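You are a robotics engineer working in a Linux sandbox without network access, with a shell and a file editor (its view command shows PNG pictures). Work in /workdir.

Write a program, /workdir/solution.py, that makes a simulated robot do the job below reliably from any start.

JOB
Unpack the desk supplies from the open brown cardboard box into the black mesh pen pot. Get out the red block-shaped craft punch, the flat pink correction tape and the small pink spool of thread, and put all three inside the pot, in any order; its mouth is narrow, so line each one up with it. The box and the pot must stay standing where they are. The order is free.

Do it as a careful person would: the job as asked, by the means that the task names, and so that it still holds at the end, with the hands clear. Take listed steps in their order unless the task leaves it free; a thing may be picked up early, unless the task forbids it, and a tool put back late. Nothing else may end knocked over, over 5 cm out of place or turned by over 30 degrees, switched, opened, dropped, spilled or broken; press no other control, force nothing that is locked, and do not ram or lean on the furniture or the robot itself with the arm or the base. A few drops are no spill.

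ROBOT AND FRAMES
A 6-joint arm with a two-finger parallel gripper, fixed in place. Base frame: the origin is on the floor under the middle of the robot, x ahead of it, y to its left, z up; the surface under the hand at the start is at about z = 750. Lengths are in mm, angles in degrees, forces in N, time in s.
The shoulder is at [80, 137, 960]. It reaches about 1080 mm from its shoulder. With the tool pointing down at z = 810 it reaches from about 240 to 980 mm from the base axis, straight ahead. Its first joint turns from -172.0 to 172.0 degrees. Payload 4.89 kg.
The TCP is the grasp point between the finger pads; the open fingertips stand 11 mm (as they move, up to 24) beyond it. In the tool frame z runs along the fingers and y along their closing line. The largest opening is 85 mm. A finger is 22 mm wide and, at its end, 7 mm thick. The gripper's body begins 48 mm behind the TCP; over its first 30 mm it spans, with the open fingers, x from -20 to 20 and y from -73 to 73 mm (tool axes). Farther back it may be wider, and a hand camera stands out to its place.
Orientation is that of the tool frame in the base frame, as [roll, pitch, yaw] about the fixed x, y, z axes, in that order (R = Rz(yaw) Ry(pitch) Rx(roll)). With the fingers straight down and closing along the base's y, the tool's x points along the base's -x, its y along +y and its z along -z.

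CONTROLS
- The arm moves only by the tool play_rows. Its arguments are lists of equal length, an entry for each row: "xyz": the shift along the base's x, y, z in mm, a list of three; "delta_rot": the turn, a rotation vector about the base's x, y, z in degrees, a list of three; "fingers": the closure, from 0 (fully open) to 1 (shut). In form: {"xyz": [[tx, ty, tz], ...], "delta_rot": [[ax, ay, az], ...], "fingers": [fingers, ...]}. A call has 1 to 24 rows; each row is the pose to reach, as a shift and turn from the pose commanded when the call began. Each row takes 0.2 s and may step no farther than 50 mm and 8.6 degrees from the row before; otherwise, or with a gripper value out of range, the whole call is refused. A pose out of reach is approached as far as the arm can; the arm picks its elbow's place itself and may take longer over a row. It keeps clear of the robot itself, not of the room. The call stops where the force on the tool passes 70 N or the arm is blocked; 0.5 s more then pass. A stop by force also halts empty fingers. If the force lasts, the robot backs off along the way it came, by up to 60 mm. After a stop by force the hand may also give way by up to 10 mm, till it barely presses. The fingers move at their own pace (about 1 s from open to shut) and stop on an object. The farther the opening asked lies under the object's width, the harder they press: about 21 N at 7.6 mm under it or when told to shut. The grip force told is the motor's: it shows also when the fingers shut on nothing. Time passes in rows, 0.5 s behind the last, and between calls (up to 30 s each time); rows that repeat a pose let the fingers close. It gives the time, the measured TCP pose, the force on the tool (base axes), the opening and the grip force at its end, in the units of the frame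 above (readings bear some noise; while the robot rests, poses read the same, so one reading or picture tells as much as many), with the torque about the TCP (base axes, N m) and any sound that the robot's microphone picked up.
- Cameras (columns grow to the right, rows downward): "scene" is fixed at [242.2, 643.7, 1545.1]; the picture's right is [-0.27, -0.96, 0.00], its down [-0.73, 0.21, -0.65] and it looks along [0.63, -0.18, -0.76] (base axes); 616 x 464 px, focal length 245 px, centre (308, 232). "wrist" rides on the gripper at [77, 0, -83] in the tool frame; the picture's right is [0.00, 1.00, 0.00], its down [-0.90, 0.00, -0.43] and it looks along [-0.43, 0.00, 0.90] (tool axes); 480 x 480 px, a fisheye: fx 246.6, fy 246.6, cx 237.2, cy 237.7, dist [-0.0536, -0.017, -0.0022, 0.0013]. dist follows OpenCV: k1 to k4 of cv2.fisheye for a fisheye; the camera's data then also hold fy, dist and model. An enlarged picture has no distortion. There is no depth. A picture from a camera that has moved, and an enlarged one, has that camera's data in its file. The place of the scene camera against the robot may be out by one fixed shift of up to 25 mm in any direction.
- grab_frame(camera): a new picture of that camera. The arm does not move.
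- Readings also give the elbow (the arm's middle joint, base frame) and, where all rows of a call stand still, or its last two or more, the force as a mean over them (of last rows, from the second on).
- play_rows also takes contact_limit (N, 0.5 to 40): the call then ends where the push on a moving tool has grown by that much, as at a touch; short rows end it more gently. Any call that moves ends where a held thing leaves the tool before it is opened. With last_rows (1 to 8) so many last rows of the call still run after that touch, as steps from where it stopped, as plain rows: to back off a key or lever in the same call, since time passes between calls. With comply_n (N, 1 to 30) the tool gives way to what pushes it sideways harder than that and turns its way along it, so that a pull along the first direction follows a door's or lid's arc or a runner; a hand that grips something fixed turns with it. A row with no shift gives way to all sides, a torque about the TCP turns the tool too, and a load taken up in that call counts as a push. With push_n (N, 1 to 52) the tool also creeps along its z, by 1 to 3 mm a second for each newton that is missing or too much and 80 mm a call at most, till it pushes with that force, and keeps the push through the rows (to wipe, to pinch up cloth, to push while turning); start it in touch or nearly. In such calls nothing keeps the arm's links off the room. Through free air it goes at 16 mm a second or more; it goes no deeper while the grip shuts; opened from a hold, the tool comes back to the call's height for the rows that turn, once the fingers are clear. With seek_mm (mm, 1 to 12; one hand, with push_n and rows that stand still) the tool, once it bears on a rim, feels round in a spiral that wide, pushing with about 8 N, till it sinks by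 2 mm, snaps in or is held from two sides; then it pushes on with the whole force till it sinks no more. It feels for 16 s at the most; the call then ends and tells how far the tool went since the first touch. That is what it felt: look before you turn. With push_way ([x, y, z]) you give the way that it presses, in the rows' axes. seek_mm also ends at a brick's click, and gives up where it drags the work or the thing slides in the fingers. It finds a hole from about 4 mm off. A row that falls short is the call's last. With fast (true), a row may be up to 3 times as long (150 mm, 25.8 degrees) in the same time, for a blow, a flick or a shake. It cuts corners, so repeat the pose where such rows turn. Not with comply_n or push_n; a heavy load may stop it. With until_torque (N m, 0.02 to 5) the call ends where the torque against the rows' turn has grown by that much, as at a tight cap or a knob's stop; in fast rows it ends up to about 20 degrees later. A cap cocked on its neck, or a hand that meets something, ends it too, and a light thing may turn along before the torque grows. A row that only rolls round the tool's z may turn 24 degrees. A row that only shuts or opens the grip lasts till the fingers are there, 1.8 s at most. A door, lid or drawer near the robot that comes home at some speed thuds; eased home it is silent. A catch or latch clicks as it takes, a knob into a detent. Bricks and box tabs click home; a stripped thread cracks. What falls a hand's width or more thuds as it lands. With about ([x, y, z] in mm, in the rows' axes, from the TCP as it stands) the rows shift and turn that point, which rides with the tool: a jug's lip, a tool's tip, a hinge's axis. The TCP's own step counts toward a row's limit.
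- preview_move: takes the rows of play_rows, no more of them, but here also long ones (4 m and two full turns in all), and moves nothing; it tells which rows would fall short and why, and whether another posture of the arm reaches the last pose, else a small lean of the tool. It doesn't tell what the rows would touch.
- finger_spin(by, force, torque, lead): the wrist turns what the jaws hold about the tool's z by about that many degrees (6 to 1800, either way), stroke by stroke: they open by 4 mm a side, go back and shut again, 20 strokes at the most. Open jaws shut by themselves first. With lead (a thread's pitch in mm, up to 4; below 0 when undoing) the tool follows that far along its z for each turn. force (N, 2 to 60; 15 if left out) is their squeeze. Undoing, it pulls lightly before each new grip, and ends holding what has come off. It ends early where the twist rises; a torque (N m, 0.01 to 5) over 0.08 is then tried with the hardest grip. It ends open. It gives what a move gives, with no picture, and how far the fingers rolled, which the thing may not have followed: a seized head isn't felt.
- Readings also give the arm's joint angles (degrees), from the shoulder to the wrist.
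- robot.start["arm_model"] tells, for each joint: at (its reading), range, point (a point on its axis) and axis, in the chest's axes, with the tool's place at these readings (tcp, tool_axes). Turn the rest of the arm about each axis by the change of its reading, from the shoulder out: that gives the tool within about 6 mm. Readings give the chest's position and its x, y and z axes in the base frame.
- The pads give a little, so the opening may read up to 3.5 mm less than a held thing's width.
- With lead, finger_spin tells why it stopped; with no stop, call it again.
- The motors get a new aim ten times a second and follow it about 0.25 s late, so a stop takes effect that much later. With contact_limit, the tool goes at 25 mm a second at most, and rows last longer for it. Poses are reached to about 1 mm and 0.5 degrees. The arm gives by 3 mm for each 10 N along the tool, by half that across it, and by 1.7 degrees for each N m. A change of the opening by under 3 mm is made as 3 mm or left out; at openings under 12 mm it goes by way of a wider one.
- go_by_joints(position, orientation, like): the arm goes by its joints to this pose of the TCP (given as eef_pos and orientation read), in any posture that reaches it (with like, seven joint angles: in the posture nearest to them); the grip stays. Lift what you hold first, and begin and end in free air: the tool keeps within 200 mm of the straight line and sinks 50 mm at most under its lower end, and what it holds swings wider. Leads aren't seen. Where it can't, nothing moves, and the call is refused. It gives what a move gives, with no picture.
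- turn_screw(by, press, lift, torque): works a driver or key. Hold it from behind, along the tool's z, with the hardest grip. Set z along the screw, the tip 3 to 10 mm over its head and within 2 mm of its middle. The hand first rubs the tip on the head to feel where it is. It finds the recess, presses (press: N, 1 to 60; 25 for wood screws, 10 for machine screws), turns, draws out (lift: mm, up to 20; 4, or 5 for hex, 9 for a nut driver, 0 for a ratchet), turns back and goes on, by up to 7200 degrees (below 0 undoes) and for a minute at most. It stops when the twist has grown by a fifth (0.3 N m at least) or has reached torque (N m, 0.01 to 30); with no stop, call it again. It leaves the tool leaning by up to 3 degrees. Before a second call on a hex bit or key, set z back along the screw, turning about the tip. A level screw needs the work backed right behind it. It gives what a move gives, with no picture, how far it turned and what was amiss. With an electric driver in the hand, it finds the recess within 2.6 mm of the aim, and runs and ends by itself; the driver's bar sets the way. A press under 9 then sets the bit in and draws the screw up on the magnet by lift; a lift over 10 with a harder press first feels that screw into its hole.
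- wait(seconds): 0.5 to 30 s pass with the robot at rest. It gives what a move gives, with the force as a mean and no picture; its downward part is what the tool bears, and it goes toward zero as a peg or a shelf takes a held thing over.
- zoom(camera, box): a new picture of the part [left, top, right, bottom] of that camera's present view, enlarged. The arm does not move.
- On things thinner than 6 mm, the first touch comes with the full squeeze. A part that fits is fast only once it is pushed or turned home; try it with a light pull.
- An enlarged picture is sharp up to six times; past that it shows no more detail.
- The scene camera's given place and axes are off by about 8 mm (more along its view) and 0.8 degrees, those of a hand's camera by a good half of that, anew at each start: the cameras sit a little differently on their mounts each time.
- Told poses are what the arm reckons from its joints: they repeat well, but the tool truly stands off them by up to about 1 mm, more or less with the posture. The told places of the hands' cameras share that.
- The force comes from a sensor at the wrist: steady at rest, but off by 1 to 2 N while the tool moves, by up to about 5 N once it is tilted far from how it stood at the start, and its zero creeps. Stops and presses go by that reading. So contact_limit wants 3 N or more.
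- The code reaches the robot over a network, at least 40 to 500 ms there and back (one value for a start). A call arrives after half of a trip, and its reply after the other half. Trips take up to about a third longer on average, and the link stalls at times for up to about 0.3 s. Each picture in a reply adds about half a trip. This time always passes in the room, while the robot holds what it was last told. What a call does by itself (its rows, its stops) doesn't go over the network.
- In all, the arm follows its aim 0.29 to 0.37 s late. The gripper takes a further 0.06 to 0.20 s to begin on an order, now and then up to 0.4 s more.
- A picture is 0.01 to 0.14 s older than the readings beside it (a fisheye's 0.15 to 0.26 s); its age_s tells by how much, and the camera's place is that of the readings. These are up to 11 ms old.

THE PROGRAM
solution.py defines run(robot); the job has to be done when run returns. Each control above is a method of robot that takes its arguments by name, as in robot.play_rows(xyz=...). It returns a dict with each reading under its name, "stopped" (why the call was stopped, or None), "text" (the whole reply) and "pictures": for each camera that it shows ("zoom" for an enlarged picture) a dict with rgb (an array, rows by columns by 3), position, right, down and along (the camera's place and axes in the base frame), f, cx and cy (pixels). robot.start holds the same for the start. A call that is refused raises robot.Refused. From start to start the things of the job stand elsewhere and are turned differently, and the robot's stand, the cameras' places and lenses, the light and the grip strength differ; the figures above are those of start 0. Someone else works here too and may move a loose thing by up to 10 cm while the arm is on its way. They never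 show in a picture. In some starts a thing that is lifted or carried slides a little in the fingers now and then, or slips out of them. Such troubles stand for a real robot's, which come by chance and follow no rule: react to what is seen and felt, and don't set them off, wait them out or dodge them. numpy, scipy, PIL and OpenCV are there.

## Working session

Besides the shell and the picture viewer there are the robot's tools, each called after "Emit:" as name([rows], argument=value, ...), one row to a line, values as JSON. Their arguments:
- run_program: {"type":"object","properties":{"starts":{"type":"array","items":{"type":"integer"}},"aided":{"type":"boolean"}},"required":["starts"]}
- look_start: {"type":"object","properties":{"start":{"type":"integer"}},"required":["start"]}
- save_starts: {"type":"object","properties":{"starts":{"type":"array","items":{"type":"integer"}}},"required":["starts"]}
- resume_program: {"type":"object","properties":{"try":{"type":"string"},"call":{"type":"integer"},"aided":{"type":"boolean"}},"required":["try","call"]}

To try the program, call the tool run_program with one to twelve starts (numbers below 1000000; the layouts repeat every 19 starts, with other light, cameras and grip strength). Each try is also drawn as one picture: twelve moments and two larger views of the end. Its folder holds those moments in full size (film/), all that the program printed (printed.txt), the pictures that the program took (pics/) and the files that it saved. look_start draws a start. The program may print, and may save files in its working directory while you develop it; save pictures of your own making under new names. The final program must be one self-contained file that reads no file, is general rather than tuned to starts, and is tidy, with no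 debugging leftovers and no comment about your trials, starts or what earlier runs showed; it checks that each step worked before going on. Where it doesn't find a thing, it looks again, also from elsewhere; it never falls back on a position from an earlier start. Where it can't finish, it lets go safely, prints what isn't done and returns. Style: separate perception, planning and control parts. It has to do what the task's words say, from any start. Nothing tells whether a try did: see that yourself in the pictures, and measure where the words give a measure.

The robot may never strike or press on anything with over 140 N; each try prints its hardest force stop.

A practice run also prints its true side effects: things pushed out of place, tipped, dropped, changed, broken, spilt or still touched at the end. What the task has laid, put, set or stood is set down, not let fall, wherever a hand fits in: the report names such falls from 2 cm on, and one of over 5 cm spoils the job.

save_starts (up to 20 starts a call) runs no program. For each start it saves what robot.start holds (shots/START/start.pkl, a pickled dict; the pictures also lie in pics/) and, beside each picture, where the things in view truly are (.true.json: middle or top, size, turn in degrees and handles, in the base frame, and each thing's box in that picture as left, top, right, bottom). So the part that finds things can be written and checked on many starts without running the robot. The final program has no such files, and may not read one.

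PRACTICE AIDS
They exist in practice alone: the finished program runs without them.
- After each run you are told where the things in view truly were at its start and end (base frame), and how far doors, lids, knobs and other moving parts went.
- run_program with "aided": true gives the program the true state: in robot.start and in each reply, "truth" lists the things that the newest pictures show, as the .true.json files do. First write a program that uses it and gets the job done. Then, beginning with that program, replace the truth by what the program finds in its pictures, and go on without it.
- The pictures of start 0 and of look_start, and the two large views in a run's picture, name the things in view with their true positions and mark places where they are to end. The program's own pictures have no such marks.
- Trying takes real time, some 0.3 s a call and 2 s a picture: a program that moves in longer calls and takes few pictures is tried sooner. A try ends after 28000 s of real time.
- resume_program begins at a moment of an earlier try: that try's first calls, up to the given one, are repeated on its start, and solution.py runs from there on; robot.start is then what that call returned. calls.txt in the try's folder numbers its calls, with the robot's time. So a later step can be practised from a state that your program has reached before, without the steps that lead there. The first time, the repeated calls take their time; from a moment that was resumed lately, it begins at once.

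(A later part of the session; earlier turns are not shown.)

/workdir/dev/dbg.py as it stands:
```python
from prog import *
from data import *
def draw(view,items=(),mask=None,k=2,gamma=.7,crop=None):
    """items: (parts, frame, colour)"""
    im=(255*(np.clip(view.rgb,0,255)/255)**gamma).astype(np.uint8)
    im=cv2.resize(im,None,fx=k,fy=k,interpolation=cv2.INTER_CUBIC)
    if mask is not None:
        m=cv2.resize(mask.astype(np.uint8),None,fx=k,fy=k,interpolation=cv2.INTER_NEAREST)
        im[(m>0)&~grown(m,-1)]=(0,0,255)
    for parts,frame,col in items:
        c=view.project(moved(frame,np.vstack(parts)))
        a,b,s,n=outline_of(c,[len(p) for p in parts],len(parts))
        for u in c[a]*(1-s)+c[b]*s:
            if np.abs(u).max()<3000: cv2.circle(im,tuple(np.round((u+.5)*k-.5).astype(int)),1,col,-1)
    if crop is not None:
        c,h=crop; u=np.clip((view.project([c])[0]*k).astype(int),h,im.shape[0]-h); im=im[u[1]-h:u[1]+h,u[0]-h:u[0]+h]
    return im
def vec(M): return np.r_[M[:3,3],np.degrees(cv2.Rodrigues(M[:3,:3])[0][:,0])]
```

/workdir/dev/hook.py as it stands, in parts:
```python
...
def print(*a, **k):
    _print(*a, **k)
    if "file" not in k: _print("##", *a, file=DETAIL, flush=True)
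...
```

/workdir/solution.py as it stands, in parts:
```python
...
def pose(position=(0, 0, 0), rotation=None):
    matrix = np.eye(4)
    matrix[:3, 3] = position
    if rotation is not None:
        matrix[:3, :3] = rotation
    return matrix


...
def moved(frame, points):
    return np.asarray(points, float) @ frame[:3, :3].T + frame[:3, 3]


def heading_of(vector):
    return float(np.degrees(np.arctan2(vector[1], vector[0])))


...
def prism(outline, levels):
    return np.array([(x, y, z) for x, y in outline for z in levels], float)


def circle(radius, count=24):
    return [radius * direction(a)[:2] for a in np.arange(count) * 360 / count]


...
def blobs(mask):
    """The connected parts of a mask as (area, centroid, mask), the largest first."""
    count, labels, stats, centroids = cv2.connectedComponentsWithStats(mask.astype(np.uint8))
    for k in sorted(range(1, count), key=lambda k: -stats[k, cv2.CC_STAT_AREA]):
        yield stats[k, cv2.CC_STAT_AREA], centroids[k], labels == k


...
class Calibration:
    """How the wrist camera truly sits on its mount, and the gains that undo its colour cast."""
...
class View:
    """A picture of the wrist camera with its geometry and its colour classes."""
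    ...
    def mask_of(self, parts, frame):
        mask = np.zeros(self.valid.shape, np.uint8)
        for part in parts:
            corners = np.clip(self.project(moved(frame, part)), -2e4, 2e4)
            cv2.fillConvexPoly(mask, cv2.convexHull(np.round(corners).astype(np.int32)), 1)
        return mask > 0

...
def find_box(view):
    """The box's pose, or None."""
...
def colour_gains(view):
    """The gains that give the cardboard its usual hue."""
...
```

Emit:
run_program(starts=[110,111,112,113,114,115,116,117,118,119], aided=false)

```text
start 110: the program ran to its end; ended at 265 s after 125 calls; force stops 0; side effects: none; picture: runs/023_start110/film.png
truly, at the start (base frame, mm): correction tape middle [640.0, 60.0, 760.0], turned -90.0 degrees; pen pot middle [700.0, -115.0, 799.0], turned 133.0 degrees; craft punch middle [640.0, 150.0, 765.0], turned -90.0 degrees; thread spool middle [640.0, 235.0, 774.0], turned -90.0 degrees
truly, at the end (base frame, mm): correction tape middle [697.0, -114.0, 804.0], turned -110.0 degrees; pen pot middle [700.0, -115.0, 799.0], turned 133.0 degrees; craft punch middle [694.0, -111.0, 766.0], turned -22.0 degrees; thread spool middle [709.0, -119.0, 823.0], turned 139.0 degrees; punch button middle [693.0, -113.0, 785.0], slid to -0.0 (shut 0.0, open 6.0); bead bracelet middle [860.0, 26.0, 755.0], turned -90.0 degrees; review notepad middle [879.0, -102.0, 752.0], turned -89.0 degrees; sachets stock box middle [640.0, 150.0, 808.0], turned 0.0 degrees; flower ruler middle [901.0, -26.0, 751.0], turned -89.0 degrees; reading sticker middle [868.0, 94.0, 750.0], turned -90.0 degrees; chilli sticker sheet middle [889.0, -220.0, 750.0], its own corners [[798.0, -160.0, 750.0], [801.0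, -283.0, 751.0], [979.0, -280.0, 750.0], [977.0, -157.0, 750.0]], 100% lying open; bouquet sticker middle [926.0, 34.0, 750.0], turned -90.0 degrees; library card sticker middle [927.0, 89.0, 750.0], turned -90.0 degrees; blossom note pack middle [867.0, 169.0, 751.0], turned -90.0 degrees; dark rose sticker middle [979.0, -65.0, 750.0], turned -90.0 degrees; cushion sticker middle [985.0, -112.0, 750.0], turned -90.0 degrees
truly, parts that move: punch button slides from 0 (shut) to 6 (open) mm: -0 at the start, -0 to -0 on the way, -0 at the end
The craft punch: stopped in row 7: the held thing left the tool; the commanded pose is now the measured one.
The thread spool: stopped in row 7: the held thing left the tool; the commanded pose is now the measured one.
All three things are in the pot.

start 111: the program ran to its end; ended at 250 s after 110 calls; force stops 0; side effects: none; picture: runs/023_start111/film.png
truly, at the start (base frame, mm): correction tape middle [690.0, 110.0, 760.0], turned -90.0 degrees; pen pot middle [615.0, -186.0, 799.0], turned -16.0 degrees; craft punch middle [690.0, 200.0, 765.0], turned -90.0 degrees; thread spool middle [690.0, 285.0, 774.0], turned -90.0 degrees; sachets stock box middle [690.0, 200.0, 808.0], turned 0.0 degrees; punch button middle [688.0, 200.0, 785.0], slid to -0.0 (shut 0.0, open 6.0)
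truly, at the end (base frame, mm): correction tape middle [610.0, -184.0, 798.0], turned -104.0 degrees; pen pot middle [614.0, -185.0, 799.0], turned -16.0 degrees; craft punch middle [611.0, -185.0, 766.0], turned 2.0 degrees; thread spool middle [614.0, -180.0, 820.0], turned -179.0 degrees; sachets stock box middle [690.0, 200.0, 808.0], turned 0.0 degrees; review notepad middle [929.0, -52.0, 752.0], turned -89.0 degrees; chilli sticker sheet middle [939.0, -170.0, 750.0], its own corners [[848.0, -110.0, 750.0], [851.0, -233.0, 751.0], [1030.0, -230.0, 750.0], [1027.0, -106.0, 750.0]], 100% lying open; eye patch sachet middle [920.0, -285.0, 754.0], turned -85.0 degrees; bead bracelet middle [910.0, 76.0, 755.0], turned -90.0 degrees; tube cap middle [971.0, -225.0, 764.0], turned 87.0 degrees; flower ruler middle [951.0, 24.0, 751.0], turned -89.0 degrees; face mask sachet middle [929.0, -374.0, 751.0], turned -88.0 degrees
truly, parts that move: punch button slides from 0 (shut) to 6 (open) mm: -0 at the start, -0 to -0 on the way, -0 at the end
The craft punch: stopped in row 10: the held thing left the tool; the commanded pose is now the measured one.
All three things are in the pot.

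start 112: the program ran to its end; ended at 199 s after 96 calls; force stops 0; side effects: none; picture: runs/023_start112/film.png
truly, at the start (base frame, mm): correction tape middle [690.0, 110.0, 760.0], turned -90.0 degrees; pen pot middle [696.0, -220.0, 799.0], turned 64.0 degrees; craft punch middle [690.0, 200.0, 765.0], turned -90.0 degrees; thread spool middle [690.0, 285.0, 774.0], turned -90.0 degrees; sachets stock box middle [690.0, 200.0, 808.0], turned 0.0 degrees; punch button middle [688.0, 200.0, 785.0], slid to -0.0 (shut 0.0, open 6.0)
truly, at the end (base frame, mm): correction tape middle [689.0, -219.0, 798.0], turned -113.0 degrees; pen pot middle [694.0, -220.0, 799.0], turned 63.0 degrees; craft punch middle [699.0, -217.0, 766.0], turned -26.0 degrees; thread spool middle [693.0, -222.0, 820.0], turned -180.0 degrees; punch button middle [698.0, -219.0, 785.0], slid to -0.0 (shut 0.0, open 6.0); chilli sticker sheet middle [939.0, -170.0, 750.0], its own corners [[848.0, -110.0, 750.0], [851.0, -233.0, 751.0], [1029.0, -230.0, 750.0], [1027.0, -107.0, 750.0]], 100% lying open; eye patch sachet middle [920.0, -285.0, 754.0], turned -85.0 degrees; review notepad middle [929.0, -52.0, 752.0], turned -89.0 degrees; tube cap middle [971.0, -225.0, 764.0], turned 87.0 degrees; face mask sachet middle [929.0, -375.0, 751.0], turned -88.0 degrees; flower ruler middle [951.0, 24.0, 751.0], turned -89.0 degrees; bead bracelet middle [910.0, 76.0, 755.0], turned -90.0 degrees; hand cream tube middle [1027.0, -228.0, 760.0], turned 87.0 degrees; sachets stock box middle [690.0, 200.0, 808.0], turned 0.0 degrees; cushion sticker middle [1035.0, -62.0, 750.0], turned -90.0 degrees; dark rose sticker middle [1029.0, -15.0, 750.0], turned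 -90.0 degrees
truly, parts that move: punch button slides from 0 (shut) to 6 (open) mm: -0 at the start, -0 to -0 on the way, -0 at the end
All three things are in the pot.

start 113: the program ran to its end; ended at 407 s after 170 calls; force stops 0; side effects: none; picture: runs/023_start113/film.png
truly, at the start (base frame, mm): correction tape middle [640.0, 110.0, 760.0], turned -90.0 degrees; pen pot middle [699.0, -342.0, 799.0], turned 170.0 degrees; craft punch middle [640.0, 200.0, 765.0], turned -90.0 degrees; thread spool middle [640.0, 285.0, 774.0], turned -90.0 degrees; sachets stock box middle [640.0, 200.0, 808.0], turned 0.0 degrees; punch button middle [638.0, 200.0, 785.0], slid to -0.0 (shut 0.0, open 6.0); bead bracelet middle [860.0, 76.0, 755.0], turned -90.0 degrees; blossom note pack middle [867.0, 219.0, 751.0], turned -90.0 degrees; reading sticker middle [868.0, 144.0, 750.0], turned -90.0 degrees
truly, at the end (base frame, mm): correction tape middle [697.0, -341.0, 806.0], turned -116.0 degrees; pen pot middle [698.0, -342.0, 799.0], turned 170.0 degrees; craft punch middle [701.0, -342.0, 766.0], turned 3.0 degrees; thread spool middle [699.0, -353.0, 824.0], turned -93.0 degrees; eye patch sachet middle [870.0, -285.0, 754.0], turned -85.0 degrees; face mask sachet middle [879.0, -375.0, 751.0], turned -88.0 degrees; tube cap middle [921.0, -225.0, 764.0], turned 87.0 degrees; chilli sticker sheet middle [889.0, -170.0, 750.0], its own corners [[798.0, -110.0, 750.0], [801.0, -233.0, 751.0], [979.0, -230.0, 750.0], [977.0, -107.0, 750.0]], 100% lying open; hand cream tube middle [977.0, -228.0, 760.0], turned 87.0 degrees; lip mask sachet middle [992.0, -285.0, 752.0], turned -89.0 degrees; review notepad middle [879.0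, -52.0, 752.0], turned -89.0 degrees; towel bear middle [1024.0, -397.0, 772.0]; shower steamer middle [1046.0, -326.0, 760.0], turned -90.0 degrees; cushion sticker middle [985.0, -62.0, 750.0], turned -90.0 degrees; index tab pack middle [1062.0, -174.0, 751.0], turned -91.0 degrees; organza sponge bag middle [1096.0, -249.0, 777.0], turned -90.0 degrees
truly, parts that move: punch button slides from 0 (shut) to 6 (open) mm: -0 at the start, -0 to -0 on the way, -0 at the end
The correction tape: it is no longer between the fingers.
All three things are in the pot.

start 114: the program ran to its end; ended at 234 s after 109 calls; force stops 0; side effects: none; picture: runs/023_start114/film.png
truly, at the start (base frame, mm): correction tape middle [640.0, 110.0, 760.0], turned -90.0 degrees; pen pot middle [730.0, -64.0, 799.0], turned -145.0 degrees; craft punch middle [640.0, 200.0, 765.0], turned -90.0 degrees; thread spool middle [640.0, 285.0, 774.0], turned -90.0 degrees
truly, at the end (base frame, mm): correction tape middle [725.0, -63.0, 798.0], turned -113.0 degrees; pen pot middle [730.0, -65.0, 799.0], turned -145.0 degrees; craft punch middle [732.0, -65.0, 766.0], turned -24.0 degrees; thread spool middle [731.0, -53.0, 819.0], turned 4.0 degrees; punch button middle [732.0, -67.0, 785.0], slid to -0.0 (shut 0.0, open 6.0); bead bracelet middle [860.0, 76.0, 755.0], turned -90.0 degrees; review notepad middle [879.0, -52.0, 752.0], turned -89.0 degrees; flower ruler middle [901.0, 24.0, 751.0], turned -89.0 degrees; sachets stock box middle [640.0, 200.0, 808.0], turned 0.0 degrees; reading sticker middle [868.0, 144.0, 750.0], turned -90.0 degrees; bouquet sticker middle [926.0, 84.0, 750.0], turned -90.0 degrees; chilli sticker sheet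 middle [889.0, -170.0, 750.0], its own corners [[798.0, -110.0, 750.0], [801.0, -233.0, 751.0], [979.0, -230.0, 750.0], [977.0, -107.0, 750.0]], 100% lying open; dark rose sticker middle [979.0, -15.0, 750.0], turned -90.0 degrees; library card sticker middle [927.0, 139.0, 750.0], turned -90.0 degrees; cushion sticker middle [985.0, -62.0, 750.0], turned -90.0 degrees; blossom note pack middle [867.0, 219.0, 751.0], turned -90.0 degrees
truly, parts that move: punch button slides from 0 (shut) to 6 (open) mm: -0 at the start, -0 to -0 on the way, -0 at the end
The craft punch: it is no longer between the fingers.
All three things are in the pot.

start 115: the program ran to its end; ended at 390 s after 203 calls; force stops 0; side effects: none; picture: runs/023_start115/film.png
truly, at the start (base frame, mm): correction tape middle [640.0, 110.0, 760.0], turned -90.0 degrees; pen pot middle [660.0, -354.0, 799.0], turned -150.0 degrees; craft punch middle [640.0, 200.0, 765.0], turned -90.0 degrees; thread spool middle [640.0, 285.0, 774.0], turned -90.0 degrees; sachets stock box middle [640.0, 200.0, 808.0], turned 0.0 degrees; punch button middle [638.0, 200.0, 785.0], slid to -0.0 (shut 0.0, open 6.0)
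truly, at the end (base frame, mm): correction tape middle [654.0, -356.0, 799.0], turned -118.0 degrees; pen pot middle [659.0, -358.0, 799.0], turned -150.0 degrees; craft punch middle [660.0, -364.0, 766.0], turned -3.0 degrees; thread spool middle [660.0, -346.0, 819.0], turned -37.0 degrees; punch button middle [660.0, -366.0, 785.0], slid to -0.0 (shut 0.0, open 6.0); eye patch sachet middle [870.0, -285.0, 754.0], turned -85.0 degrees; face mask sachet middle [879.0, -374.0, 751.0], turned -88.0 degrees; tube cap middle [921.0, -225.0, 764.0], turned 87.0 degrees; chilli sticker sheet middle [889.0, -170.0, 750.0], its own corners [[798.0, -110.0, 750.0], [801.0, -233.0, 751.0], [980.0, -230.0, 750.0], [977.0, -106.0, 750.0]], 100% lying open; hand cream tube middle [977.0, -228.0, 760.0], turned 87.0 degrees; lip mask sachet middle [992.0, -285.0, 752.0], turned -89.0 degrees; review notepad middle [879.0, -52.0, 752.0], turned -89.0 degrees; towel bear middle [1024.0, -397.0, 772.0]; shower steamer middle [1046.0, -325.0, 760.0], turned -90.0 degrees; cushion sticker middle [985.0, -62.0, 750.0], turned -90.0 degrees
truly, parts that move: punch button slides from 0 (shut) to 6 (open) mm: -0 at the start, -0 to -0 on the way, -0 at the end
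The thread spool: it is no longer between the fingers.
The thread spool: it is no longer between the fingers.
The thread spool: it is no longer between the fingers.
The thread spool: it is no longer between the fingers.
All three things are in the pot.

start 116: the program ran to its end; ended at 307 s after 124 calls; force stops 0; side effects: none; picture: runs/023_start116/film.png
truly, at the start (base frame, mm): correction tape middle [640.0, 110.0, 760.0], turned -90.0 degrees; pen pot middle [661.0, -82.0, 799.0], turned 42.0 degrees; craft punch middle [640.0, 200.0, 765.0], turned -90.0 degrees; thread spool middle [640.0, 285.0, 774.0], turned -90.0 degrees
truly, at the end (base frame, mm): correction tape middle [654.0, -81.0, 795.0], turned -106.0 degrees; pen pot middle [658.0, -82.0, 799.0], turned 43.0 degrees; craft punch middle [654.0, -79.0, 771.0], turned -140.0 degrees; thread spool middle [661.0, -71.0, 816.0], turned 3.0 degrees; punch button middle [641.0, -93.0, 771.0], slid to -0.0 (shut 0.0, open 6.0); sachets stock box middle [640.0, 200.0, 808.0], turned 0.0 degrees; review notepad middle [879.0, -52.0, 752.0], turned -89.0 degrees; bead bracelet middle [860.0, 76.0, 755.0], turned -90.0 degrees; flower ruler middle [901.0, 24.0, 751.0], turned -89.0 degrees; chilli sticker sheet middle [889.0, -170.0, 750.0], its own corners [[798.0, -110.0, 750.0], [801.0, -233.0, 751.0], [979.0, -230.0, 750.0], [977.0, -107.0, 750.0]], 100% lying open; reading sticker middle [868.0, 144.0, 750.0], turned -90.0 degrees; bouquet sticker middle [926.0, 84.0, 750.0], turned -90.0 degrees; blossom note pack middle [867.0, 219.0, 751.0], turned -90.0 degrees; library card sticker middle [927.0, 139.0, 750.0], turned -90.0 degrees; tube cap middle [921.0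, -225.0, 764.0], turned 87.0 degrees; dark rose sticker middle [979.0, -15.0, 750.0], turned -90.0 degrees
truly, parts that move: punch button slides from 0 (shut) to 6 (open) mm: -0 at the start, -0 to -0 on the way, -0 at the end
The craft punch: it does not lie as it did.
The craft punch: the thing slipped out.
The correction tape: stopped in row 6: the held thing left the tool; the commanded pose is now the measured one.
All three things are in the pot.

start 117: the program ran to its end; ended at 282 s after 116 calls; force stops 0; side effects: none; picture: runs/023_start117/film.png
truly, at the start (base frame, mm): correction tape middle [690.0, 60.0, 760.0], turned -90.0 degrees; pen pot middle [594.0, -244.0, 799.0], turned 92.0 degrees; craft punch middle [690.0, 150.0, 765.0], turned -90.0 degrees; thread spool middle [690.0, 235.0, 774.0], turned -90.0 degrees; sachets stock box middle [690.0, 150.0, 808.0], turned 0.0 degrees; punch button middle [688.0, 150.0, 785.0], slid to -0.0 (shut 0.0, open 6.0)
truly, at the end (base frame, mm): correction tape middle [586.0, -244.0, 798.0], turned -114.0 degrees; pen pot middle [591.0, -245.0, 799.0], turned 91.0 degrees; craft punch middle [591.0, -244.0, 766.0], turned -1.0 degrees; thread spool middle [594.0, -233.0, 819.0], turned -7.0 degrees; sachets stock box middle [690.0, 150.0, 808.0], turned 0.0 degrees; review notepad middle [929.0, -102.0, 752.0], turned -89.0 degrees; chilli sticker sheet middle [939.0, -220.0, 750.0], its own corners [[848.0, -160.0, 750.0], [851.0, -283.0, 751.0], [1029.0, -280.0, 750.0], [1027.0, -157.0, 750.0]], 100% lying open; eye patch sachet middle [920.0, -335.0, 754.0], turned -85.0 degrees; tube cap middle [971.0, -275.0, 764.0], turned 87.0 degrees; bead bracelet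 middle [910.0, 26.0, 755.0], turned -90.0 degrees; flower ruler middle [951.0, -26.0, 751.0], turned -89.0 degrees
truly, parts that move: punch button slides from 0 (shut) to 6 (open) mm: -0 at the start, -0 to -0 on the way, -0 at the end
The correction tape: stopped in row 9: the held thing left the tool; the commanded pose is now the measured one.
All three things are in the pot.

start 118: the program ran to its end; ended at 199 s after 96 calls; force stops 0; side effects: none; picture: runs/023_start118/film.png
truly, at the start (base frame, mm): correction tape middle [590.0, 110.0, 760.0], turned -90.0 degrees; pen pot middle [492.0, -283.0, 799.0], turned 87.0 degrees; craft punch middle [590.0, 200.0, 765.0], turned -90.0 degrees; thread spool middle [590.0, 285.0, 774.0], turned -90.0 degrees
truly, at the end (base frame, mm): correction tape middle [487.0, -281.0, 798.0], turned -120.0 degrees; pen pot middle [492.0, -283.0, 799.0], turned 86.0 degrees; craft punch middle [489.0, -282.0, 766.0], turned 22.0 degrees; thread spool middle [492.0, -274.0, 820.0], turned -3.0 degrees; punch button middle [490.0, -284.0, 785.0], slid to -0.0 (shut 0.0, open 6.0); eye patch sachet middle [820.0, -285.0, 754.0], turned -85.0 degrees; chilli sticker sheet middle [839.0, -170.0, 750.0], its own corners [[748.0, -110.0, 750.0], [751.0, -233.0, 751.0], [929.0, -230.0, 750.0], [927.0, -107.0, 750.0]], 100% lying open; face mask sachet middle [829.0, -375.0, 751.0], turned -88.0 degrees; tube cap middle [871.0, -225.0, 764.0], turned 87.0 degrees; review notepad middle [829.0, -52.0, 752.0], turned -89.0 degrees
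truly, parts that move: punch button slides from 0 (shut) to 6 (open) mm: -0 at the start, -0 to -0 on the way, -0 at the end
All three things are in the pot.

start 119: the program ran to its end; ended at 238 s after 108 calls; force stops 0; side effects: none; picture: runs/023_start119/film.png
truly, at the start (base frame, mm): correction tape middle [640.0, 60.0, 760.0], turned -90.0 degrees; pen pot middle [739.0, -152.0, 799.0], turned -131.0 degrees; craft punch middle [640.0, 150.0, 765.0], turned -90.0 degrees; thread spool middle [640.0, 235.0, 774.0], turned -90.0 degrees; sachets stock box middle [640.0, 150.0, 808.0], turned 0.0 degrees; punch button middle [638.0, 150.0, 785.0], slid to -0.0 (shut 0.0, open 6.0)
truly, at the end (base frame, mm): correction tape middle [739.0, -152.0, 802.0], turned -104.0 degrees; pen pot middle [739.0, -152.0, 799.0], turned -131.0 degrees; craft punch middle [734.0, -150.0, 766.0], turned -28.0 degrees; thread spool middle [748.0, -159.0, 820.0], turned -28.0 degrees; punch button middle [733.0, -152.0, 785.0], slid to -0.0 (shut 0.0, open 6.0); review notepad middle [879.0, -102.0, 752.0], turned -89.0 degrees; bead bracelet middle [860.0, 26.0, 755.0], turned -90.0 degrees; flower ruler middle [901.0, -26.0, 751.0], turned -89.0 degrees; chilli sticker sheet middle [889.0, -220.0, 750.0], its own corners [[798.0, -160.0, 750.0], [801.0, -283.0, 751.0], [979.0, -280.0, 750.0], [977.0, -157.0, 750.0]], 100% lying open; bouquet sticker middle [926.0, 34.0, 750.0], turned -90.0 degrees; reading sticker middle [868.0, 94.0, 750.0], turned -90.0 degrees; dark rose sticker middle [979.0, -65.0, 750.0], turned -90.0 degrees; tube cap middle [921.0, -275.0, 764.0], turned 87.0 degrees; sachets stock box middle [640.0, 150.0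, 808.0], turned 0.0 degrees; cushion sticker middle [985.0, -112.0, 750.0], turned -90.0 degrees; eye patch sachet middle [870.0, -335.0, 754.0], turned -85.0 degrees
truly, parts that move: punch button slides from 0 (shut) to 6 (open) mm: -0 at the start, -0 to -0 on the way, -0 at the end
The craft punch: it is no longer between the fingers.
All three things are in the pot.
```

```bash
cd /workdir; cat dev/pics.py; sed -n 95,200p runs/022_start107/calls.txt | cut -c1-170; ls runs/022_start107/pics | grep png | tr '\n' ' '
```

```text
from dbg import *
import sys
def runlog(run): return pickle.load(open(f'/workdir/runs/{run}/log.pkl','rb'))
def view_of(e): return View(e['cam'],e['width'],Calibration(e['mount'],e['gains']))
if __name__=='__main__':
    ims=[]
    for run in sys.argv[1].split(','):
      for e in runlog(run):
        if e['kind']=='pic' and (len(sys.argv)<3 or any(k==str(e['n']) or (not k.isdigit() and k in e['tag']) for k in sys.argv[2].split(','))):
            im=e['cam']['rgb'].copy(); cv2.putText(im,f"{run[9:]}:{e['n']} {e['tag']}",(4,20),0,.6,(0,255,255),2); ims.append(im)
    n=len(ims); cols=int(sys.argv[3]) if len(sys.argv)>3 else (3 if n<=9 else 4 if n<=16 else 6)
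    sheet(ims,'/tmp/a.png',cols,min(480,1560//cols))
95 193.6 s zoom
96 197.3 s play_rows
97 197.4 s grab_frame
98 197.8 s zoom
99 199.6 s play_rows
100 203.4 s play_rows
101 208.2 s play_rows
102 208.3 s zoom
103 210.0 s play_rows
104 214.6 s play_rows
105 214.7 s zoom
106 217.5 s play_rows
107 219.9 s play_rows
108 223.7 s play_rows
109 223.7 s grab_frame
110 224.2 s zoom
111 226.6 s play_rows
112 230.8 s play_rows
113 235.6 s play_rows
114 235.7 s zoom
115 237.5 s play_rows
116 242.0 s play_rows
117 242.1 s zoom
118 244.8 s play_rows
119 246.9 s play_rows
120 251.1 s play_rows
121 251.2 s grab_frame
122 251.7 s zoom
123 254.2 s play_rows
124 257.6 s play_rows
125 262.3 s play_rows
126 262.4 s zoom
127 264.2 s play_rows
128 268.8 s play_rows
129 269.0 s zoom
130 271.7 s play_rows
131 273.8 s play_rows
132 277.2 s play_rows
133 277.3 s grab_frame
134 277.8 s zoom
135 285.4 s play_rows
136 287.1 s play_rows
137 291.5 s play_rows
138 295.1 s play_rows
139 296.3 s wait
140 297.6 s play_rows
141 299.0 s play_rows
142 300.4 s play_rows
143 301.8 s play_rows
144 303.1 s play_rows
145 304.5 s play_rows
146 305.9 s play_rows
147 307.2 s play_rows
148 308.6 s play_rows
149 310.0 s play_rows
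150 311.4 s play_rows
151 312.7 s play_rows
152 314.1 s play_rows
153 315.5 s play_rows
154 316.9 s play_rows
155 318.2 s play_rows
156 319.6 s play_rows
157 320.9 s play_rows
158 322.3 s play_rows
159 323.7 s play_rows
160 325.1 s play_rows
161 326.4 s play_rows
162 327.8 s play_rows
163 329.2 s play_rows
164 330.6 s play_rows
165 331.9 s play_rows
166 333.3 s play_rows
167 334.7 s play_rows
168 336.1 s play_rows
169 337.5 s play_rows
170 338.8 s play_rows
171 340.2 s play_rows
172 341.6 s play_rows
173 342.9 s play_rows
174 344.3 s play_rows
175 345.7 s play_rows
176 347.1 s play_rows
177 348.5 s play_rows
178 349.8 s play_rows
179 351.2 s play_rows
180 352.6 s play_rows
181 353.9 s play_rows
182 355.3 s play_rows
183 356.6 s play_rows
184 358.0 s play_rows
185 359.4 s play_rows
186 360.8 s play_rows
187 362.1 s play_rows
188 363.5 s play_rows
189 366.0 s play_rows
190 367.6 s play_rows
191 367.7 s grab_frame
192 368.2 s zoom
193 370.6 s play_rows
194 374.8 s play_rows
195 379.6 s play_rows
196 379.7 s zoom
197 381.4 s play_rows
198 386.0 s play_rows
199 386.1 s zoom
200 388.4 s play_rows
000_scene.png 000_wrist.png 003_wrist.png 006_wrist.png 010_wrist.png 015_zoom.png 018_zoom.png 022_wrist.png 025_zoom.png 027_wrist.png 028_zoom.png 037_zoom.png 041_zoom.png 050_wrist.png 051_zoom.png 058_zoom.png 063_wrist.png 064_zoom.png 071_zoom.png 075_zoom.png 080_zoom.png 086_zoom.png 092_zoom.png 094_wrist.png 095_zoom.png 102_zoom.png 105_zoom.png 110_zoom.png 115_zoom.png 121_zoom.png 123_wrist.png 124_zoom.png 129_zoom.png 133_zoom.png 137_wrist.png 138_zoom.png 143_zoom.png 147_zoom.png 151_wrist.png 152_zoom.png 157_zoom.png 160_zoom.png 165_wrist.png 166_zoom.png 228_wrist.png 229_zoom.png 234_zoom.png 237_zoom.png 245_wrist.png 247_wrist.png 249_wrist.png 251_zoom.png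 272_wrist.png 273_zoom.png 277_zoom.png 281_wrist.png 282_zoom.png 287_zoom.png 290_zoom.png 294_zoom.png 300_zoom.png 306_zoom.png 
```

```bash
cd /workdir; ls runs/023_start115/pics | grep png | tr '\n' ' '; python3 - <<'E'
import cv2,numpy as np,glob
def sheet(fs,out,cols=4,s=380):
    ims=[]
    for f in fs:
        im=cv2.resize(cv2.imread(f),(s,s)); cv2.putText(im,f.split('/')[1][-3:]+':'+f.split('/')[-1][:8],(4,20),0,.6,(0,255,255),2); ims.append(im)
    while len(ims)%cols: ims.append(np.zeros_like(ims[0]))
    cv2.imwrite(out,np.vstack([np.hstack(ims[i:i+cols]) for i in range(0,len(ims),cols)]))
p='runs/022_start107/pics/'
sheet([p+f'{n:03d}_zoom.png' for n in (124,129,133,138,143,147,152,157,160,229,234,237)],'/tmp/a.png')
E
grep -n "def colour_share" -A16 solution.py; grep -n "def things_in" -A30 solution.py; grep -n "def in_sight" -A12 solution.py
```

```text
000_scene.png 000_wrist.png 003_wrist.png 006_wrist.png 010_wrist.png 015_zoom.png 017_zoom.png 021_wrist.png 024_zoom.png 026_wrist.png 027_zoom.png 034_zoom.png 038_zoom.png 043_zoom.png 049_zoom.png 055_zoom.png 058_wrist.png 059_zoom.png 066_zoom.png 070_zoom.png 075_zoom.png 081_zoom.png 087_zoom.png 090_wrist.png 091_zoom.png 096_zoom.png 099_zoom.png 104_wrist.png 105_zoom.png 110_zoom.png 114_zoom.png 119_wrist.png 120_zoom.png 125_zoom.png 129_zoom.png 133_wrist.png 134_zoom.png 199_wrist.png 200_zoom.png 205_zoom.png 208_zoom.png 213_wrist.png 214_zoom.png 218_zoom.png 222_zoom.png 226_zoom.png 232_zoom.png 238_zoom.png 477:def colour_share(silhouette, item, place):
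478-    """How much of what is seen of the item at this place has the item's colour."""
479-    seen = silhouette.view.mask_of(item.parts, place) & silhouette.known
480-    return np.count_nonzero(seen & silhouette.view.colours[item.colour]) / max(np.count_nonzero(seen), 1)
481-
482-
483-def track_item(silhouette, item, place, reach=8.0):
484-    """Fits a resting item from a guess of its pose; gives the pose and the quality of the fit."""
485-    def shifted(x):
486-        return pose(place[:3, 3] + (x[0], x[1], 0), turn("z", x[2]) @ place[:3, :3])
487-
488-    shape = Shape(silhouette, item.parts, lambda x: silhouette.view.inverse @ shifted(x))
489-    shift, quality = fit_shapes([shape], np.zeros(3), (20, 20, 30), reach)
490-    found = shifted(shift)
491-    return found, quality * min(1.0, colour_share(silhouette, item, found) / 0.3)
492-
493-
466:def things_in(view, box=None):
467-    """The silhouette of the loose things in the box, or else of those against the dark table."""
468-    known = view.clear_of_hand()
469-    if box is None:
470-        mask = trimmed(view.reddish | view.white, view.rgb[..., 0])
471-    else:
472-        fringe = trimmed(grown(view.cardboard, 2), view.rgb[..., 1] - view.rgb[..., 2])
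473-        mask, known = ~view.cardboard & ~fringe, known & view.through_opening(box)
474-    return Silhouette(view, filled(grown(grown(mask & known, 1), -1)), known)
475-
476-
477-def colour_share(silhouette, item, place):
478-    """How much of what is seen of the item at this place has the item's colour."""
479-    seen = silhouette.view.mask_of(item.parts, place) & silhouette.known
480-    return np.count_nonzero(seen & silhouette.view.colours[item.colour]) / max(np.count_nonzero(seen), 1)
481-
482-
483-def track_item(silhouette, item, place, reach=8.0):
484-    """Fits a resting item from a guess of its pose; gives the pose and the quality of the fit."""
485-    def shifted(x):
486-        return pose(place[:3, 3] + (x[0], x[1], 0), turn("z", x[2]) @ place[:3, :3])
487-
488-    shape = Shape(silhouette, item.parts, lambda x: silhouette.view.inverse @ shifted(x))
489-    shift, quality = fit_shapes([shape], np.zeros(3), (20, 20, 30), reach)
490-    found = shifted(shift)
491-    return found, quality * min(1.0, colour_share(silhouette, item, found) / 0.3)
492-
493-
494-def find_item(silhouette, item, floor, allowed):
495-    """The pose of an item that rests at the level floor where allowed(point), and the fit's quality."""
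496-    view, best = silhouette.view, (None, 0.0)
740:    def in_sight(self, stance, point):
741-        """Whether the wrist camera sees a point past the box's walls and the pot."""
742-        line = np.linspace(moved(stance.frame, CAMERA_IN_TOOL[:3, 3]), point, 40)
743-        line = line[line[:, 2] > min(point[2] + 45, line[0, 2] - 1)]
744-        return min(self.box_gap(line), self.pot_gap(line)) > 10
745-
746-    def stance_cost(self, stance, gap):
747-        """What speaks against a stance: little room, and that it has failed before."""
748-        failures = sum(alike(stance, other) for other in self.failures)
749-        return 0.4 * (EASY_GAP - gap) + 4.0 * failures ** 2
750-
751-    def hand_gap(self, stance, opening, item):
752-        """How far the hand and the wrist keep from all but the item, up to EASY_GAP."""
```

View /tmp/a.png

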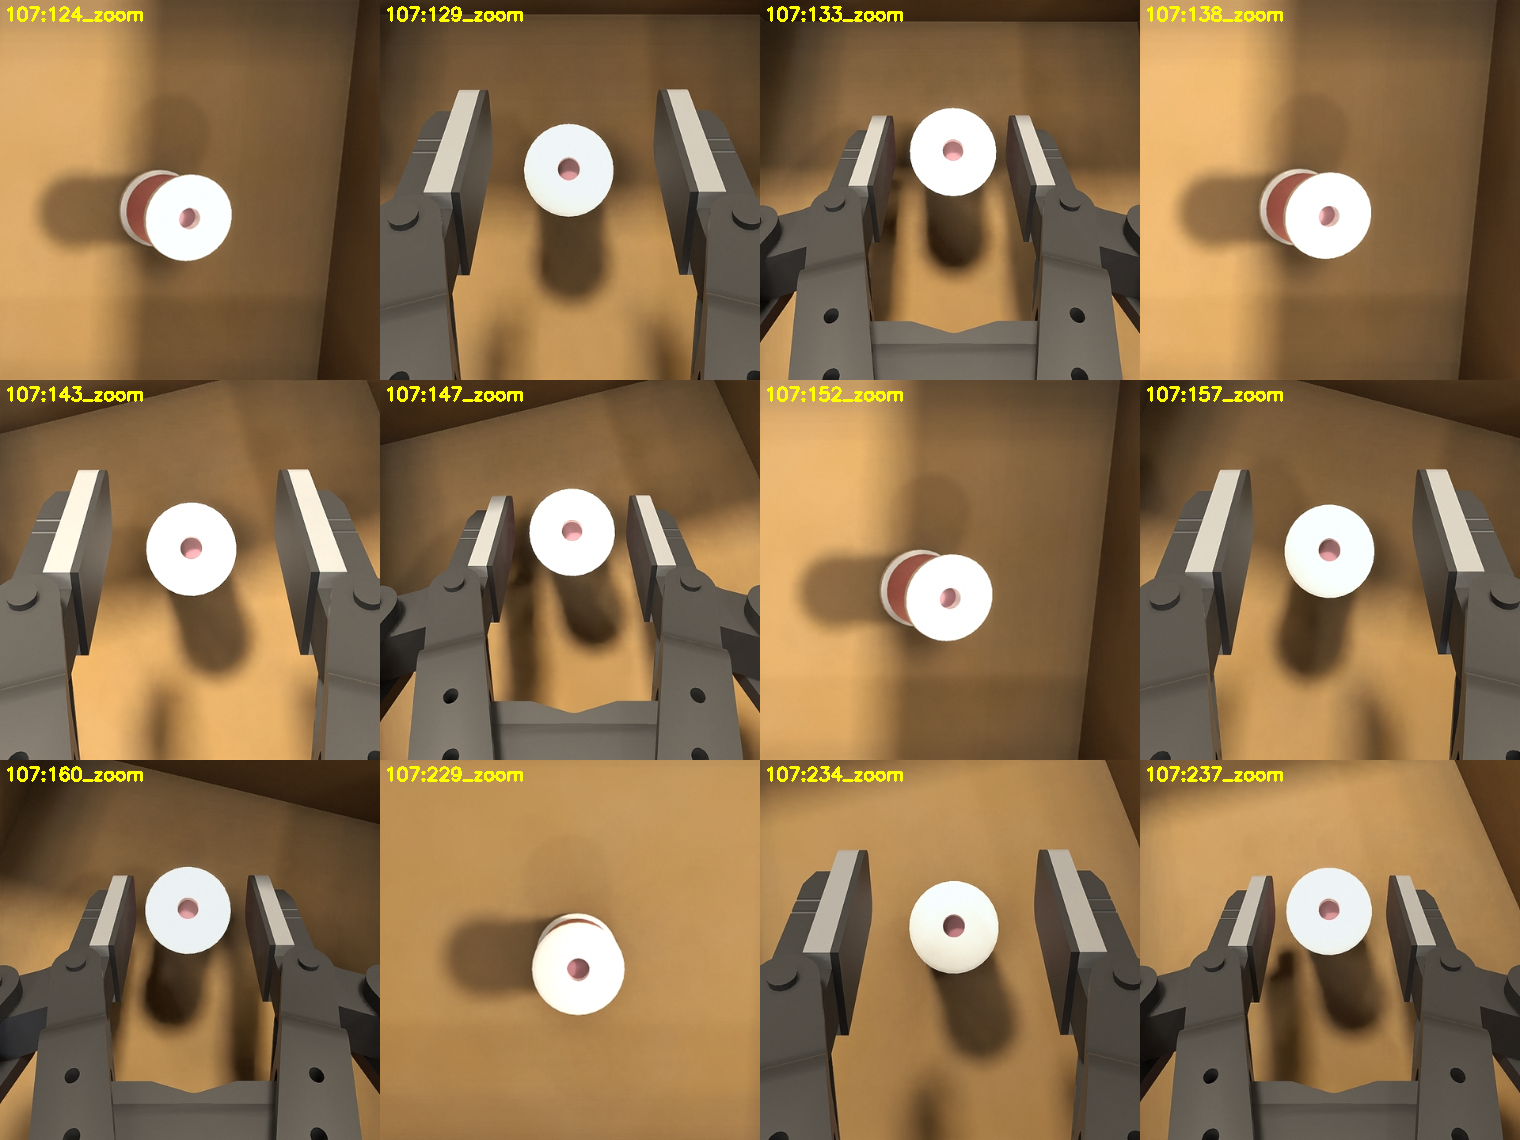

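```bash
cd /workdir; grep -n "def colour_gains" -A22 solution.py; cat runs/022_start107/pics/133_zoom.json; echo; python3 - <<'E'
import cv2,numpy as np,json,sys
sys.dont_write_bytecode=True
import solution as S
def load(p):
    d=json.load(open(p+'.json')); d['rgb']=cv2.imread(p+'.png')[...,::-1].copy(); return d
for run,ns,g in (('022_start107',(129,133,147,160,237),('000','003')),('023_start115',(96,99,110,114,125,129,205,208,218,222),('000','003'))):
    cal=S.Calibration()
    for k in g:
        pic=load(f'runs/{run}/pics/{k}_wrist')
        cal.gains=cal.gains*S.colour_gains(S.View(pic,85,cal))
    print(run,cal.gains)
    for n in ns:
        pic=load(f'runs/{run}/pics/{n:03d}_zoom'); v=S.View(pic,45,cal)
        raw=pic['rgb'].astype(float); m=(raw.min(2)>190)&(raw[...,2]>raw[...,0]-12)
        m=next(S.blobs(m))[2]
        r,gg,b=np.median(v.rgb[m],0)
        print(n,m.sum(),np.median(raw[m],0),(r-gg)/(r+8),(gg-b)/(r+8),v.white[m].mean())
E
```

```text
441:def colour_gains(view):
442-    """The gains that give the cardboard its usual hue."""
443-    brown = view.cardboard & view.valid & (view.rgb[..., 2] < 0.6 * view.rgb[..., 0])
444-    if np.count_nonzero(brown) < 2000:
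445-        return np.ones(3)
446-    gains = CARDBOARD_HUE / np.median(view.rgb[brown], axis=0)
447-    return gains / gains.mean()
448-
449-
450-def find_mount(finger_views, box_views, box):
451-    """The camera's true place on its mount, from the pads against cardboard and the box's outline."""
452-    def in_camera(view, x, frame):
453-        return np.linalg.inv(view.told @ small_motion(x)) @ frame
454-
455-    pads = [Shape(Silhouette(v, ~v.crisp_cardboard(), v.valid), pad_parts(v.opening),
456-                  lambda x, v=v: in_camera(v, x, v.tool), finger_parts(v.opening)[:6]) for v in finger_views]
457-    rims = [box_shape(v, patch, lambda x, v=v: in_camera(v, x, box @ box_pose(*x[6:])))
458-            for v in box_views for middle, patch in cardboard_patches(v)[:1] if in_box(box, middle)]
459-    spread = (10, 10, 10, 0.7, 0.7, 0.7, 30, 30, 5)
460-    starts = [np.r_[x, y, np.zeros(7)] for x, y in ((0, 0), (5, 5), (-5, 5), (5, -5), (-5, -5))]
461-    rough, _ = max((fit_shapes(pads, s, spread, tolerance=0.6) for s in starts), key=lambda fit: fit[1])
462-    fine, quality = fit_shapes(pads + rims, rough, spread, reach=6.0)
463-    return small_motion(fine) if quality > GOOD_FIT else None
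{"position": [688.9, 322.6, 908.4], "right": [1.0, 0.0018, 0.003], "down": [0.0028, -0.9444, -0.3289], "along": [0.0022, 0.3289, -0.9444], "f": 449.4, "cx": 237.4, "cy": 86.7, "age_s": 0.239}
022_start107 [0.92598821 0.96715913 1.10264441]
129 9053 [240. 246. 246.] -0.06719752 -0.1498029 0.29062189329504035
133 8796 [255. 255. 255.] -0.04294228 -0.14148735 0.14415643474306503
147 8623 [255. 255. 255.] -0.043000944 -0.14144644 0.1477444044995941
160 8503 [236. 241. 242.] -0.06732315 -0.15067595 0.09714218511113724
237 8324 [238. 244. 245.] -0.067280635 -0.15019007 0.19473810667948102
023_start115 [0.88420104 0.96734657 1.15806008]
96 7742 [255. 255. 254.] -0.09058195 -0.20687771 0.0019374838543012142
99 8553 [255. 255. 254.] -0.090854004 -0.20630835 0.002689114930433766
110 5331 [249. 250. 245.] -0.09561954 -0.18384269 0.005064715813168261
114 8180 [238. 239. 235.] -0.095678635 -0.18934281 0.001100244498777506
125 7343 [255. 255. 254.] -0.09060712 -0.20628573 0.0019065776930409914
129 8261 [251. 252. 248.] -0.0960433 -0.18987039 0.0010894564822660695
205 2334 [255. 255. 249.] -0.09078321 -0.17942111 0.008140531276778063
208 8544 [255. 255. 255.] -0.090761684 -0.20739208 0.007958801498127341Traceback (most recent call last):
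  File "<stdin>", line 15, in <module>
StopIteration
```

```bash
cd /workdir; grep -n "\.white\|colours\[" solution.py; grep -n "def newly_in_pot" -A32 solution.py; sed -n 494,530p solution.py; ls runs | wc -l; ls shots | wc -l; ls shots/$(ls shots | head -1)/pics; python3 - <<'E'
import cv2,numpy as np,json,sys,glob
sys.dont_write_bytecode=True
import solution as S
def load(p):
    d=json.load(open(p+'.json')); d['rgb']=cv2.imread(p+'.png')[...,::-1].copy(); return d
for run in sorted(glob.glob('runs/02[23]_*')):
    cal=S.Calibration()
    ws=sorted(glob.glob(run+'/pics/*_wrist.png'))
    for k in ws[:2]:
        cal.gains=cal.gains*S.colour_gains(S.View(load(k[:-4]),85,cal))
    v=S.View(load(ws[1][:-4]),85,cal); box=S.find_box(v)
    if box is None: print(run,'no box'); continue
    p=S.moved(box,(0,85,796)) if np.cos(np.radians(S.heading_of(box[:3,0])))>0 else S.moved(box,(0,-85,796))
    m=v.mask_of([S.prism(S.circle(11),(0,))],S.pose(p))&~v.mask_of([S.prism(S.circle(5.5),(0,))],S.pose(p))
    r,g,b=np.median(v.rgb[m],0)
    print(run[5:],cal.gains.round(2),np.round(np.array([r,g,b])/cal.gains),round((r-g)/(r+8),3),round((g-b)/(r+8),3),round(v.white[m].mean(),2))
E
```

```text
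289:        self.white = (np.abs(red) <= 0.14) & (np.abs(yellow) < 0.14) & (g > 115)
292:                        "thread": self.white | (self.reddish & (red > 0.3) & (red < 0.6))}
470:        mask = trimmed(view.reddish | view.white, view.rgb[..., 0])
480:    return np.count_nonzero(seen & silhouette.view.colours[item.colour]) / max(np.count_nonzero(seen), 1)
497:    patches = grown(grown(view.colours[item.colour] & silhouette.mask, 2), -3)
585:    coloured, _ = plan_view(after[0], after[0].colours[item.colour], after[1], POT_RIM_Z, 60)
576:def newly_in_pot(item, before, after):
577-    """Compares two (view, centre) of the pot from above: the area in mm2 that has taken on the item's
578-    colour over the pot's floor, where nothing shows through the mesh, and on the rim."""
579-    shades = []
580-    for view, pot in (before, after):
581-        shade, radius = plan_view(view, np.log(view.rgb + 15), pot, POT_RIM_Z, 60)
582-        shades.append(shade - np.median(shade[radius > POT_OUTER + 4]))
583-    window = np.ones((5, 5))
584-    change = np.maximum(shades[1] - cv2.dilate(shades[0], window), cv2.erode(shades[0], window) - shades[1])
585-    coloured, _ = plan_view(after[0], after[0].colours[item.colour], after[1], POT_RIM_Z, 60)
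586-    new = (change.max(axis=2) > 0.12) & (coloured > 0.5)
587-    on_rim = grown(new, -1) & (np.abs(radius - POT_OUTER) < 3)
588-    return np.count_nonzero(new & (radius < 26)), np.count_nonzero(on_rim)
589-
590-
591-# ======================================================================================
592-# Planning
593-# ======================================================================================
594-
595-TRAVEL_Z = BOX_RIM_Z + 70.0     # at this height of the TCP, a held thing clears the box and the pot
596-CHECK_HEIGHT = 50.0             # over a grasp, where the hand takes a last look at the thing
597-FLOOR_GAP = 2.0                 # between the fingertips and what a thing rests on
598-EASY_GAP = 10.0                 # between the hand and anything else, where there is room
599-LEAST_GAP = 4.5                 # likewise, the least for a new grasp
600-TIGHT_GAP = 2.5                 # and the least for a drag or a grasp that is being corrected
601-WORST_COST = 15.0               # of a grasp that is still worth a try
602-PICK_TILTS = (-20, -10, 0, 10, 18, 25, 32, 39, 45)
603-DRAG_TILTS = (0, 10, 18, 25, 32, 39, 45, 51)
604-PLACE_TILTS = np.arange(-22.0, 15.0)
605-
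606-
607-def aim(heading, tilt):
608-    return turn("z", heading) @ turn("x", 180) @ turn("y", tilt)
def find_item(silhouette, item, floor, allowed):
    """The pose of an item that rests at the level floor where allowed(point), and the fit's quality."""
    view, best = silhouette.view, (None, 0.0)
    patches = grown(grown(view.colours[item.colour] & silhouette.mask, 2), -3)
    tried = 0
    for area, centroid, patch in islice(blobs(patches), 40):
        middle = view.on_level(centroid, floor + 12)
        if not (allowed(middle) and 40 < area / view.scale_at(middle) ** 2 < 6000):
            continue
        spread = np.cov(view.on_level(np.argwhere(patch)[:, ::-1], floor + 12)[:, :2].T)
        heading = heading_of(np.linalg.eigh(spread)[1][:, 1])
        for rotation, turns, rarity in item.rests:
            for angle in turns:
                turned = turn("z", heading + angle) @ rotation
                body = item.points @ turned.T
                bulk = (body.min(axis=0) + body.max(axis=0)) / 2
                guess = pose(view.on_level(centroid, floor - body[:, 2].min() + bulk[2]) - bulk, turned)
                place, quality = track_item(silhouette, item, guess)
                if quality - rarity > best[1] and allowed(place[:3, 3]):
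                    best = place, quality - rarity
        tried += 1
        if best[1] > 0.75 or tried == 6:
            break
    return best


def find_held(view, item, in_tool):
    """The pose in the tool frame of a held item that may have slid between the pads, and the quality."""
    def slid(x):
        return pose(in_tool[:3, 3] + x[:3], small_motion([0, 0, 0, *x[3:]])[:3, :3] @ in_tool[:3, :3])

    silhouette = things_in(view)
    shape = Shape(silhouette, item.parts, lambda x: view.inverse @ view.tool @ slid(x))
    starts = [np.array([x, 0, z, 0, 0, 0], float) for x, z in ((0, 0), (0, 7), (7, 0), (-7, 0))]
    fits = [fit_shapes([shape], s, (3, 0.3, 2, 0.7, 3, 2), reach=5.0) for s in starts]
    slide, quality = max(fits, key=lambda fit: fit[1] - 0.005 * np.linalg.norm(fit[0][:3]))
    return slid(slide), quality
74
19
000_scene.json
000_scene.png
000_scene.true.json
000_wrist.json
000_wrist.png
000_wrist.true.json
022_start100 [0.91 0.99 1.1 ] [255. 252. 236.] -0.079 -0.042 1.0
022_start101 [0.97 0.98 1.04] [203. 197. 186.] 0.016 -0.003 0.77
022_start102 [0.88 1.01 1.11] [255. 254. 254.] -0.132 -0.111 1.0
022_start103 [1.   1.   1.01] [243. 249. 253.] -0.019 -0.025 1.0
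022_start104 [0.93 0.98 1.09] [152. 131. 118.] 0.083 -0.003 0.66
022_start105 [0.98 1.   1.03] [248. 250. 251.] -0.03 -0.033 1.0
022_start106 [1.05 1.01 0.94] [195. 180. 190.] 0.105 0.016 0.64
022_start107 [0.93 0.97 1.1 ] [244. 241. 237.] -0.031 -0.12 0.68
022_start108 [0.99 1.   1.02] [252. 252. 251.] -0.007 -0.019 0.95
022_start109 [0.96 0.97 1.05] [239. 247. 248.] -0.043 -0.09 1.0
023_start110 [0.99 1.   1.01] [252. 254. 254.] -0.017 -0.011 1.0
023_start111 [0.93 0.97 1.09] [208. 190. 184.] 0.045 -0.079 0.63
023_start112 [0.94 0.98 1.07] [254. 254. 254.] -0.044 -0.085 1.0
023_start113 [1.01 1.02 0.97] [240. 237. 234.] 0.007 0.061 1.0
023_start114 [0.99 0.99 1.02] [237. 238. 237.] -0.011 -0.021 0.87
023_start115 [0.88 0.97 1.16] [221. 208. 190.] -0.028 -0.09 0.78
023_start116 [0.98 0.99 1.03] [237. 238. 235.] -0.019 -0.025 1.0
023_start117 [0.95 1.01 1.04] [158. 134. 113.] 0.095 0.111 0.51
023_start118 [0.96 1.   1.04] [235. 231. 227.] -0.031 -0.02 1.0
023_start119 [0.91 0.98 1.1 ] [238. 238. 239.] -0.078 -0.127 1.0
```

```bash
cd /workdir; for r in 023_start113 023_start114 023_start119; do ls runs/$r/pics | grep png | tr '\n' ' '; echo; done; cat > /tmp/sh.py <<'E'
import cv2,numpy as np,glob,sys
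def sheet(fs,out,cols=6,s=260):
    ims=[]
    for f in fs:
        im=cv2.resize(cv2.imread(f),(s,s)); cv2.putText(im,f.split('/')[1][-3:]+':'+f.split('/')[-1][:8],(4,20),0,.6,(0,255,255),2); ims.append(im)
    while len(ims)%cols: ims.append(np.zeros_like(ims[0]))
    cv2.imwrite(out,np.vstack([np.hstack(ims[i:i+cols]) for i in range(0,len(ims),cols)]))
fs=[]
for a in sys.argv[1:]:
    r,i,j=a.split(':'); fs+=sorted(glob.glob(f'runs/{r}/pics/*.png'))[int(i):int(j)]
sheet(fs,'/tmp/a.png')
E
python3 /tmp/sh.py 023_start113:16:28 023_start114:9:15 023_start119:9:15
```

```text
000_scene.png 000_wrist.png 003_wrist.png 006_wrist.png 010_wrist.png 015_zoom.png 018_zoom.png 022_wrist.png 025_zoom.png 028_wrist.png 029_zoom.png 036_zoom.png 040_zoom.png 045_zoom.png 053_zoom.png 060_zoom.png 063_wrist.png 064_zoom.png 071_zoom.png 075_zoom.png 080_wrist.png 081_zoom.png 151_wrist.png 152_zoom.png 158_zoom.png 162_zoom.png 167_zoom.png 172_zoom.png 178_zoom.png 180_wrist.png 181_zoom.png 186_zoom.png 189_zoom.png 195_zoom.png 201_zoom.png 208_zoom.png 
000_scene.png 000_wrist.png 004_wrist.png 006_wrist.png 010_wrist.png 015_zoom.png 018_zoom.png 022_wrist.png 024_zoom.png 027_wrist.png 028_zoom.png 035_zoom.png 039_zoom.png 044_wrist.png 045_zoom.png 052_zoom.png 056_zoom.png 061_zoom.png 068_zoom.png 074_zoom.png 077_wrist.png 078_zoom.png 084_zoom.png 088_zoom.png 093_zoom.png 099_zoom.png 105_zoom.png 107_wrist.png 108_zoom.png 113_zoom.png 117_zoom.png 123_zoom.png 129_zoom.png 136_zoom.png 
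000_scene.png 000_wrist.png 004_wrist.png 006_wrist.png 010_wrist.png 015_zoom.png 018_zoom.png 022_wrist.png 024_zoom.png 027_wrist.png 028_zoom.png 035_zoom.png 039_zoom.png 044_wrist.png 045_zoom.png 052_zoom.png 060_zoom.png 067_zoom.png 073_zoom.png 075_wrist.png 077_zoom.png 083_zoom.png 087_zoom.png 092_zoom.png 099_zoom.png 105_zoom.png 107_wrist.png 108_zoom.png 113_zoom.png 117_zoom.png 123_zoom.png 129_zoom.png 136_zoom.png 
```

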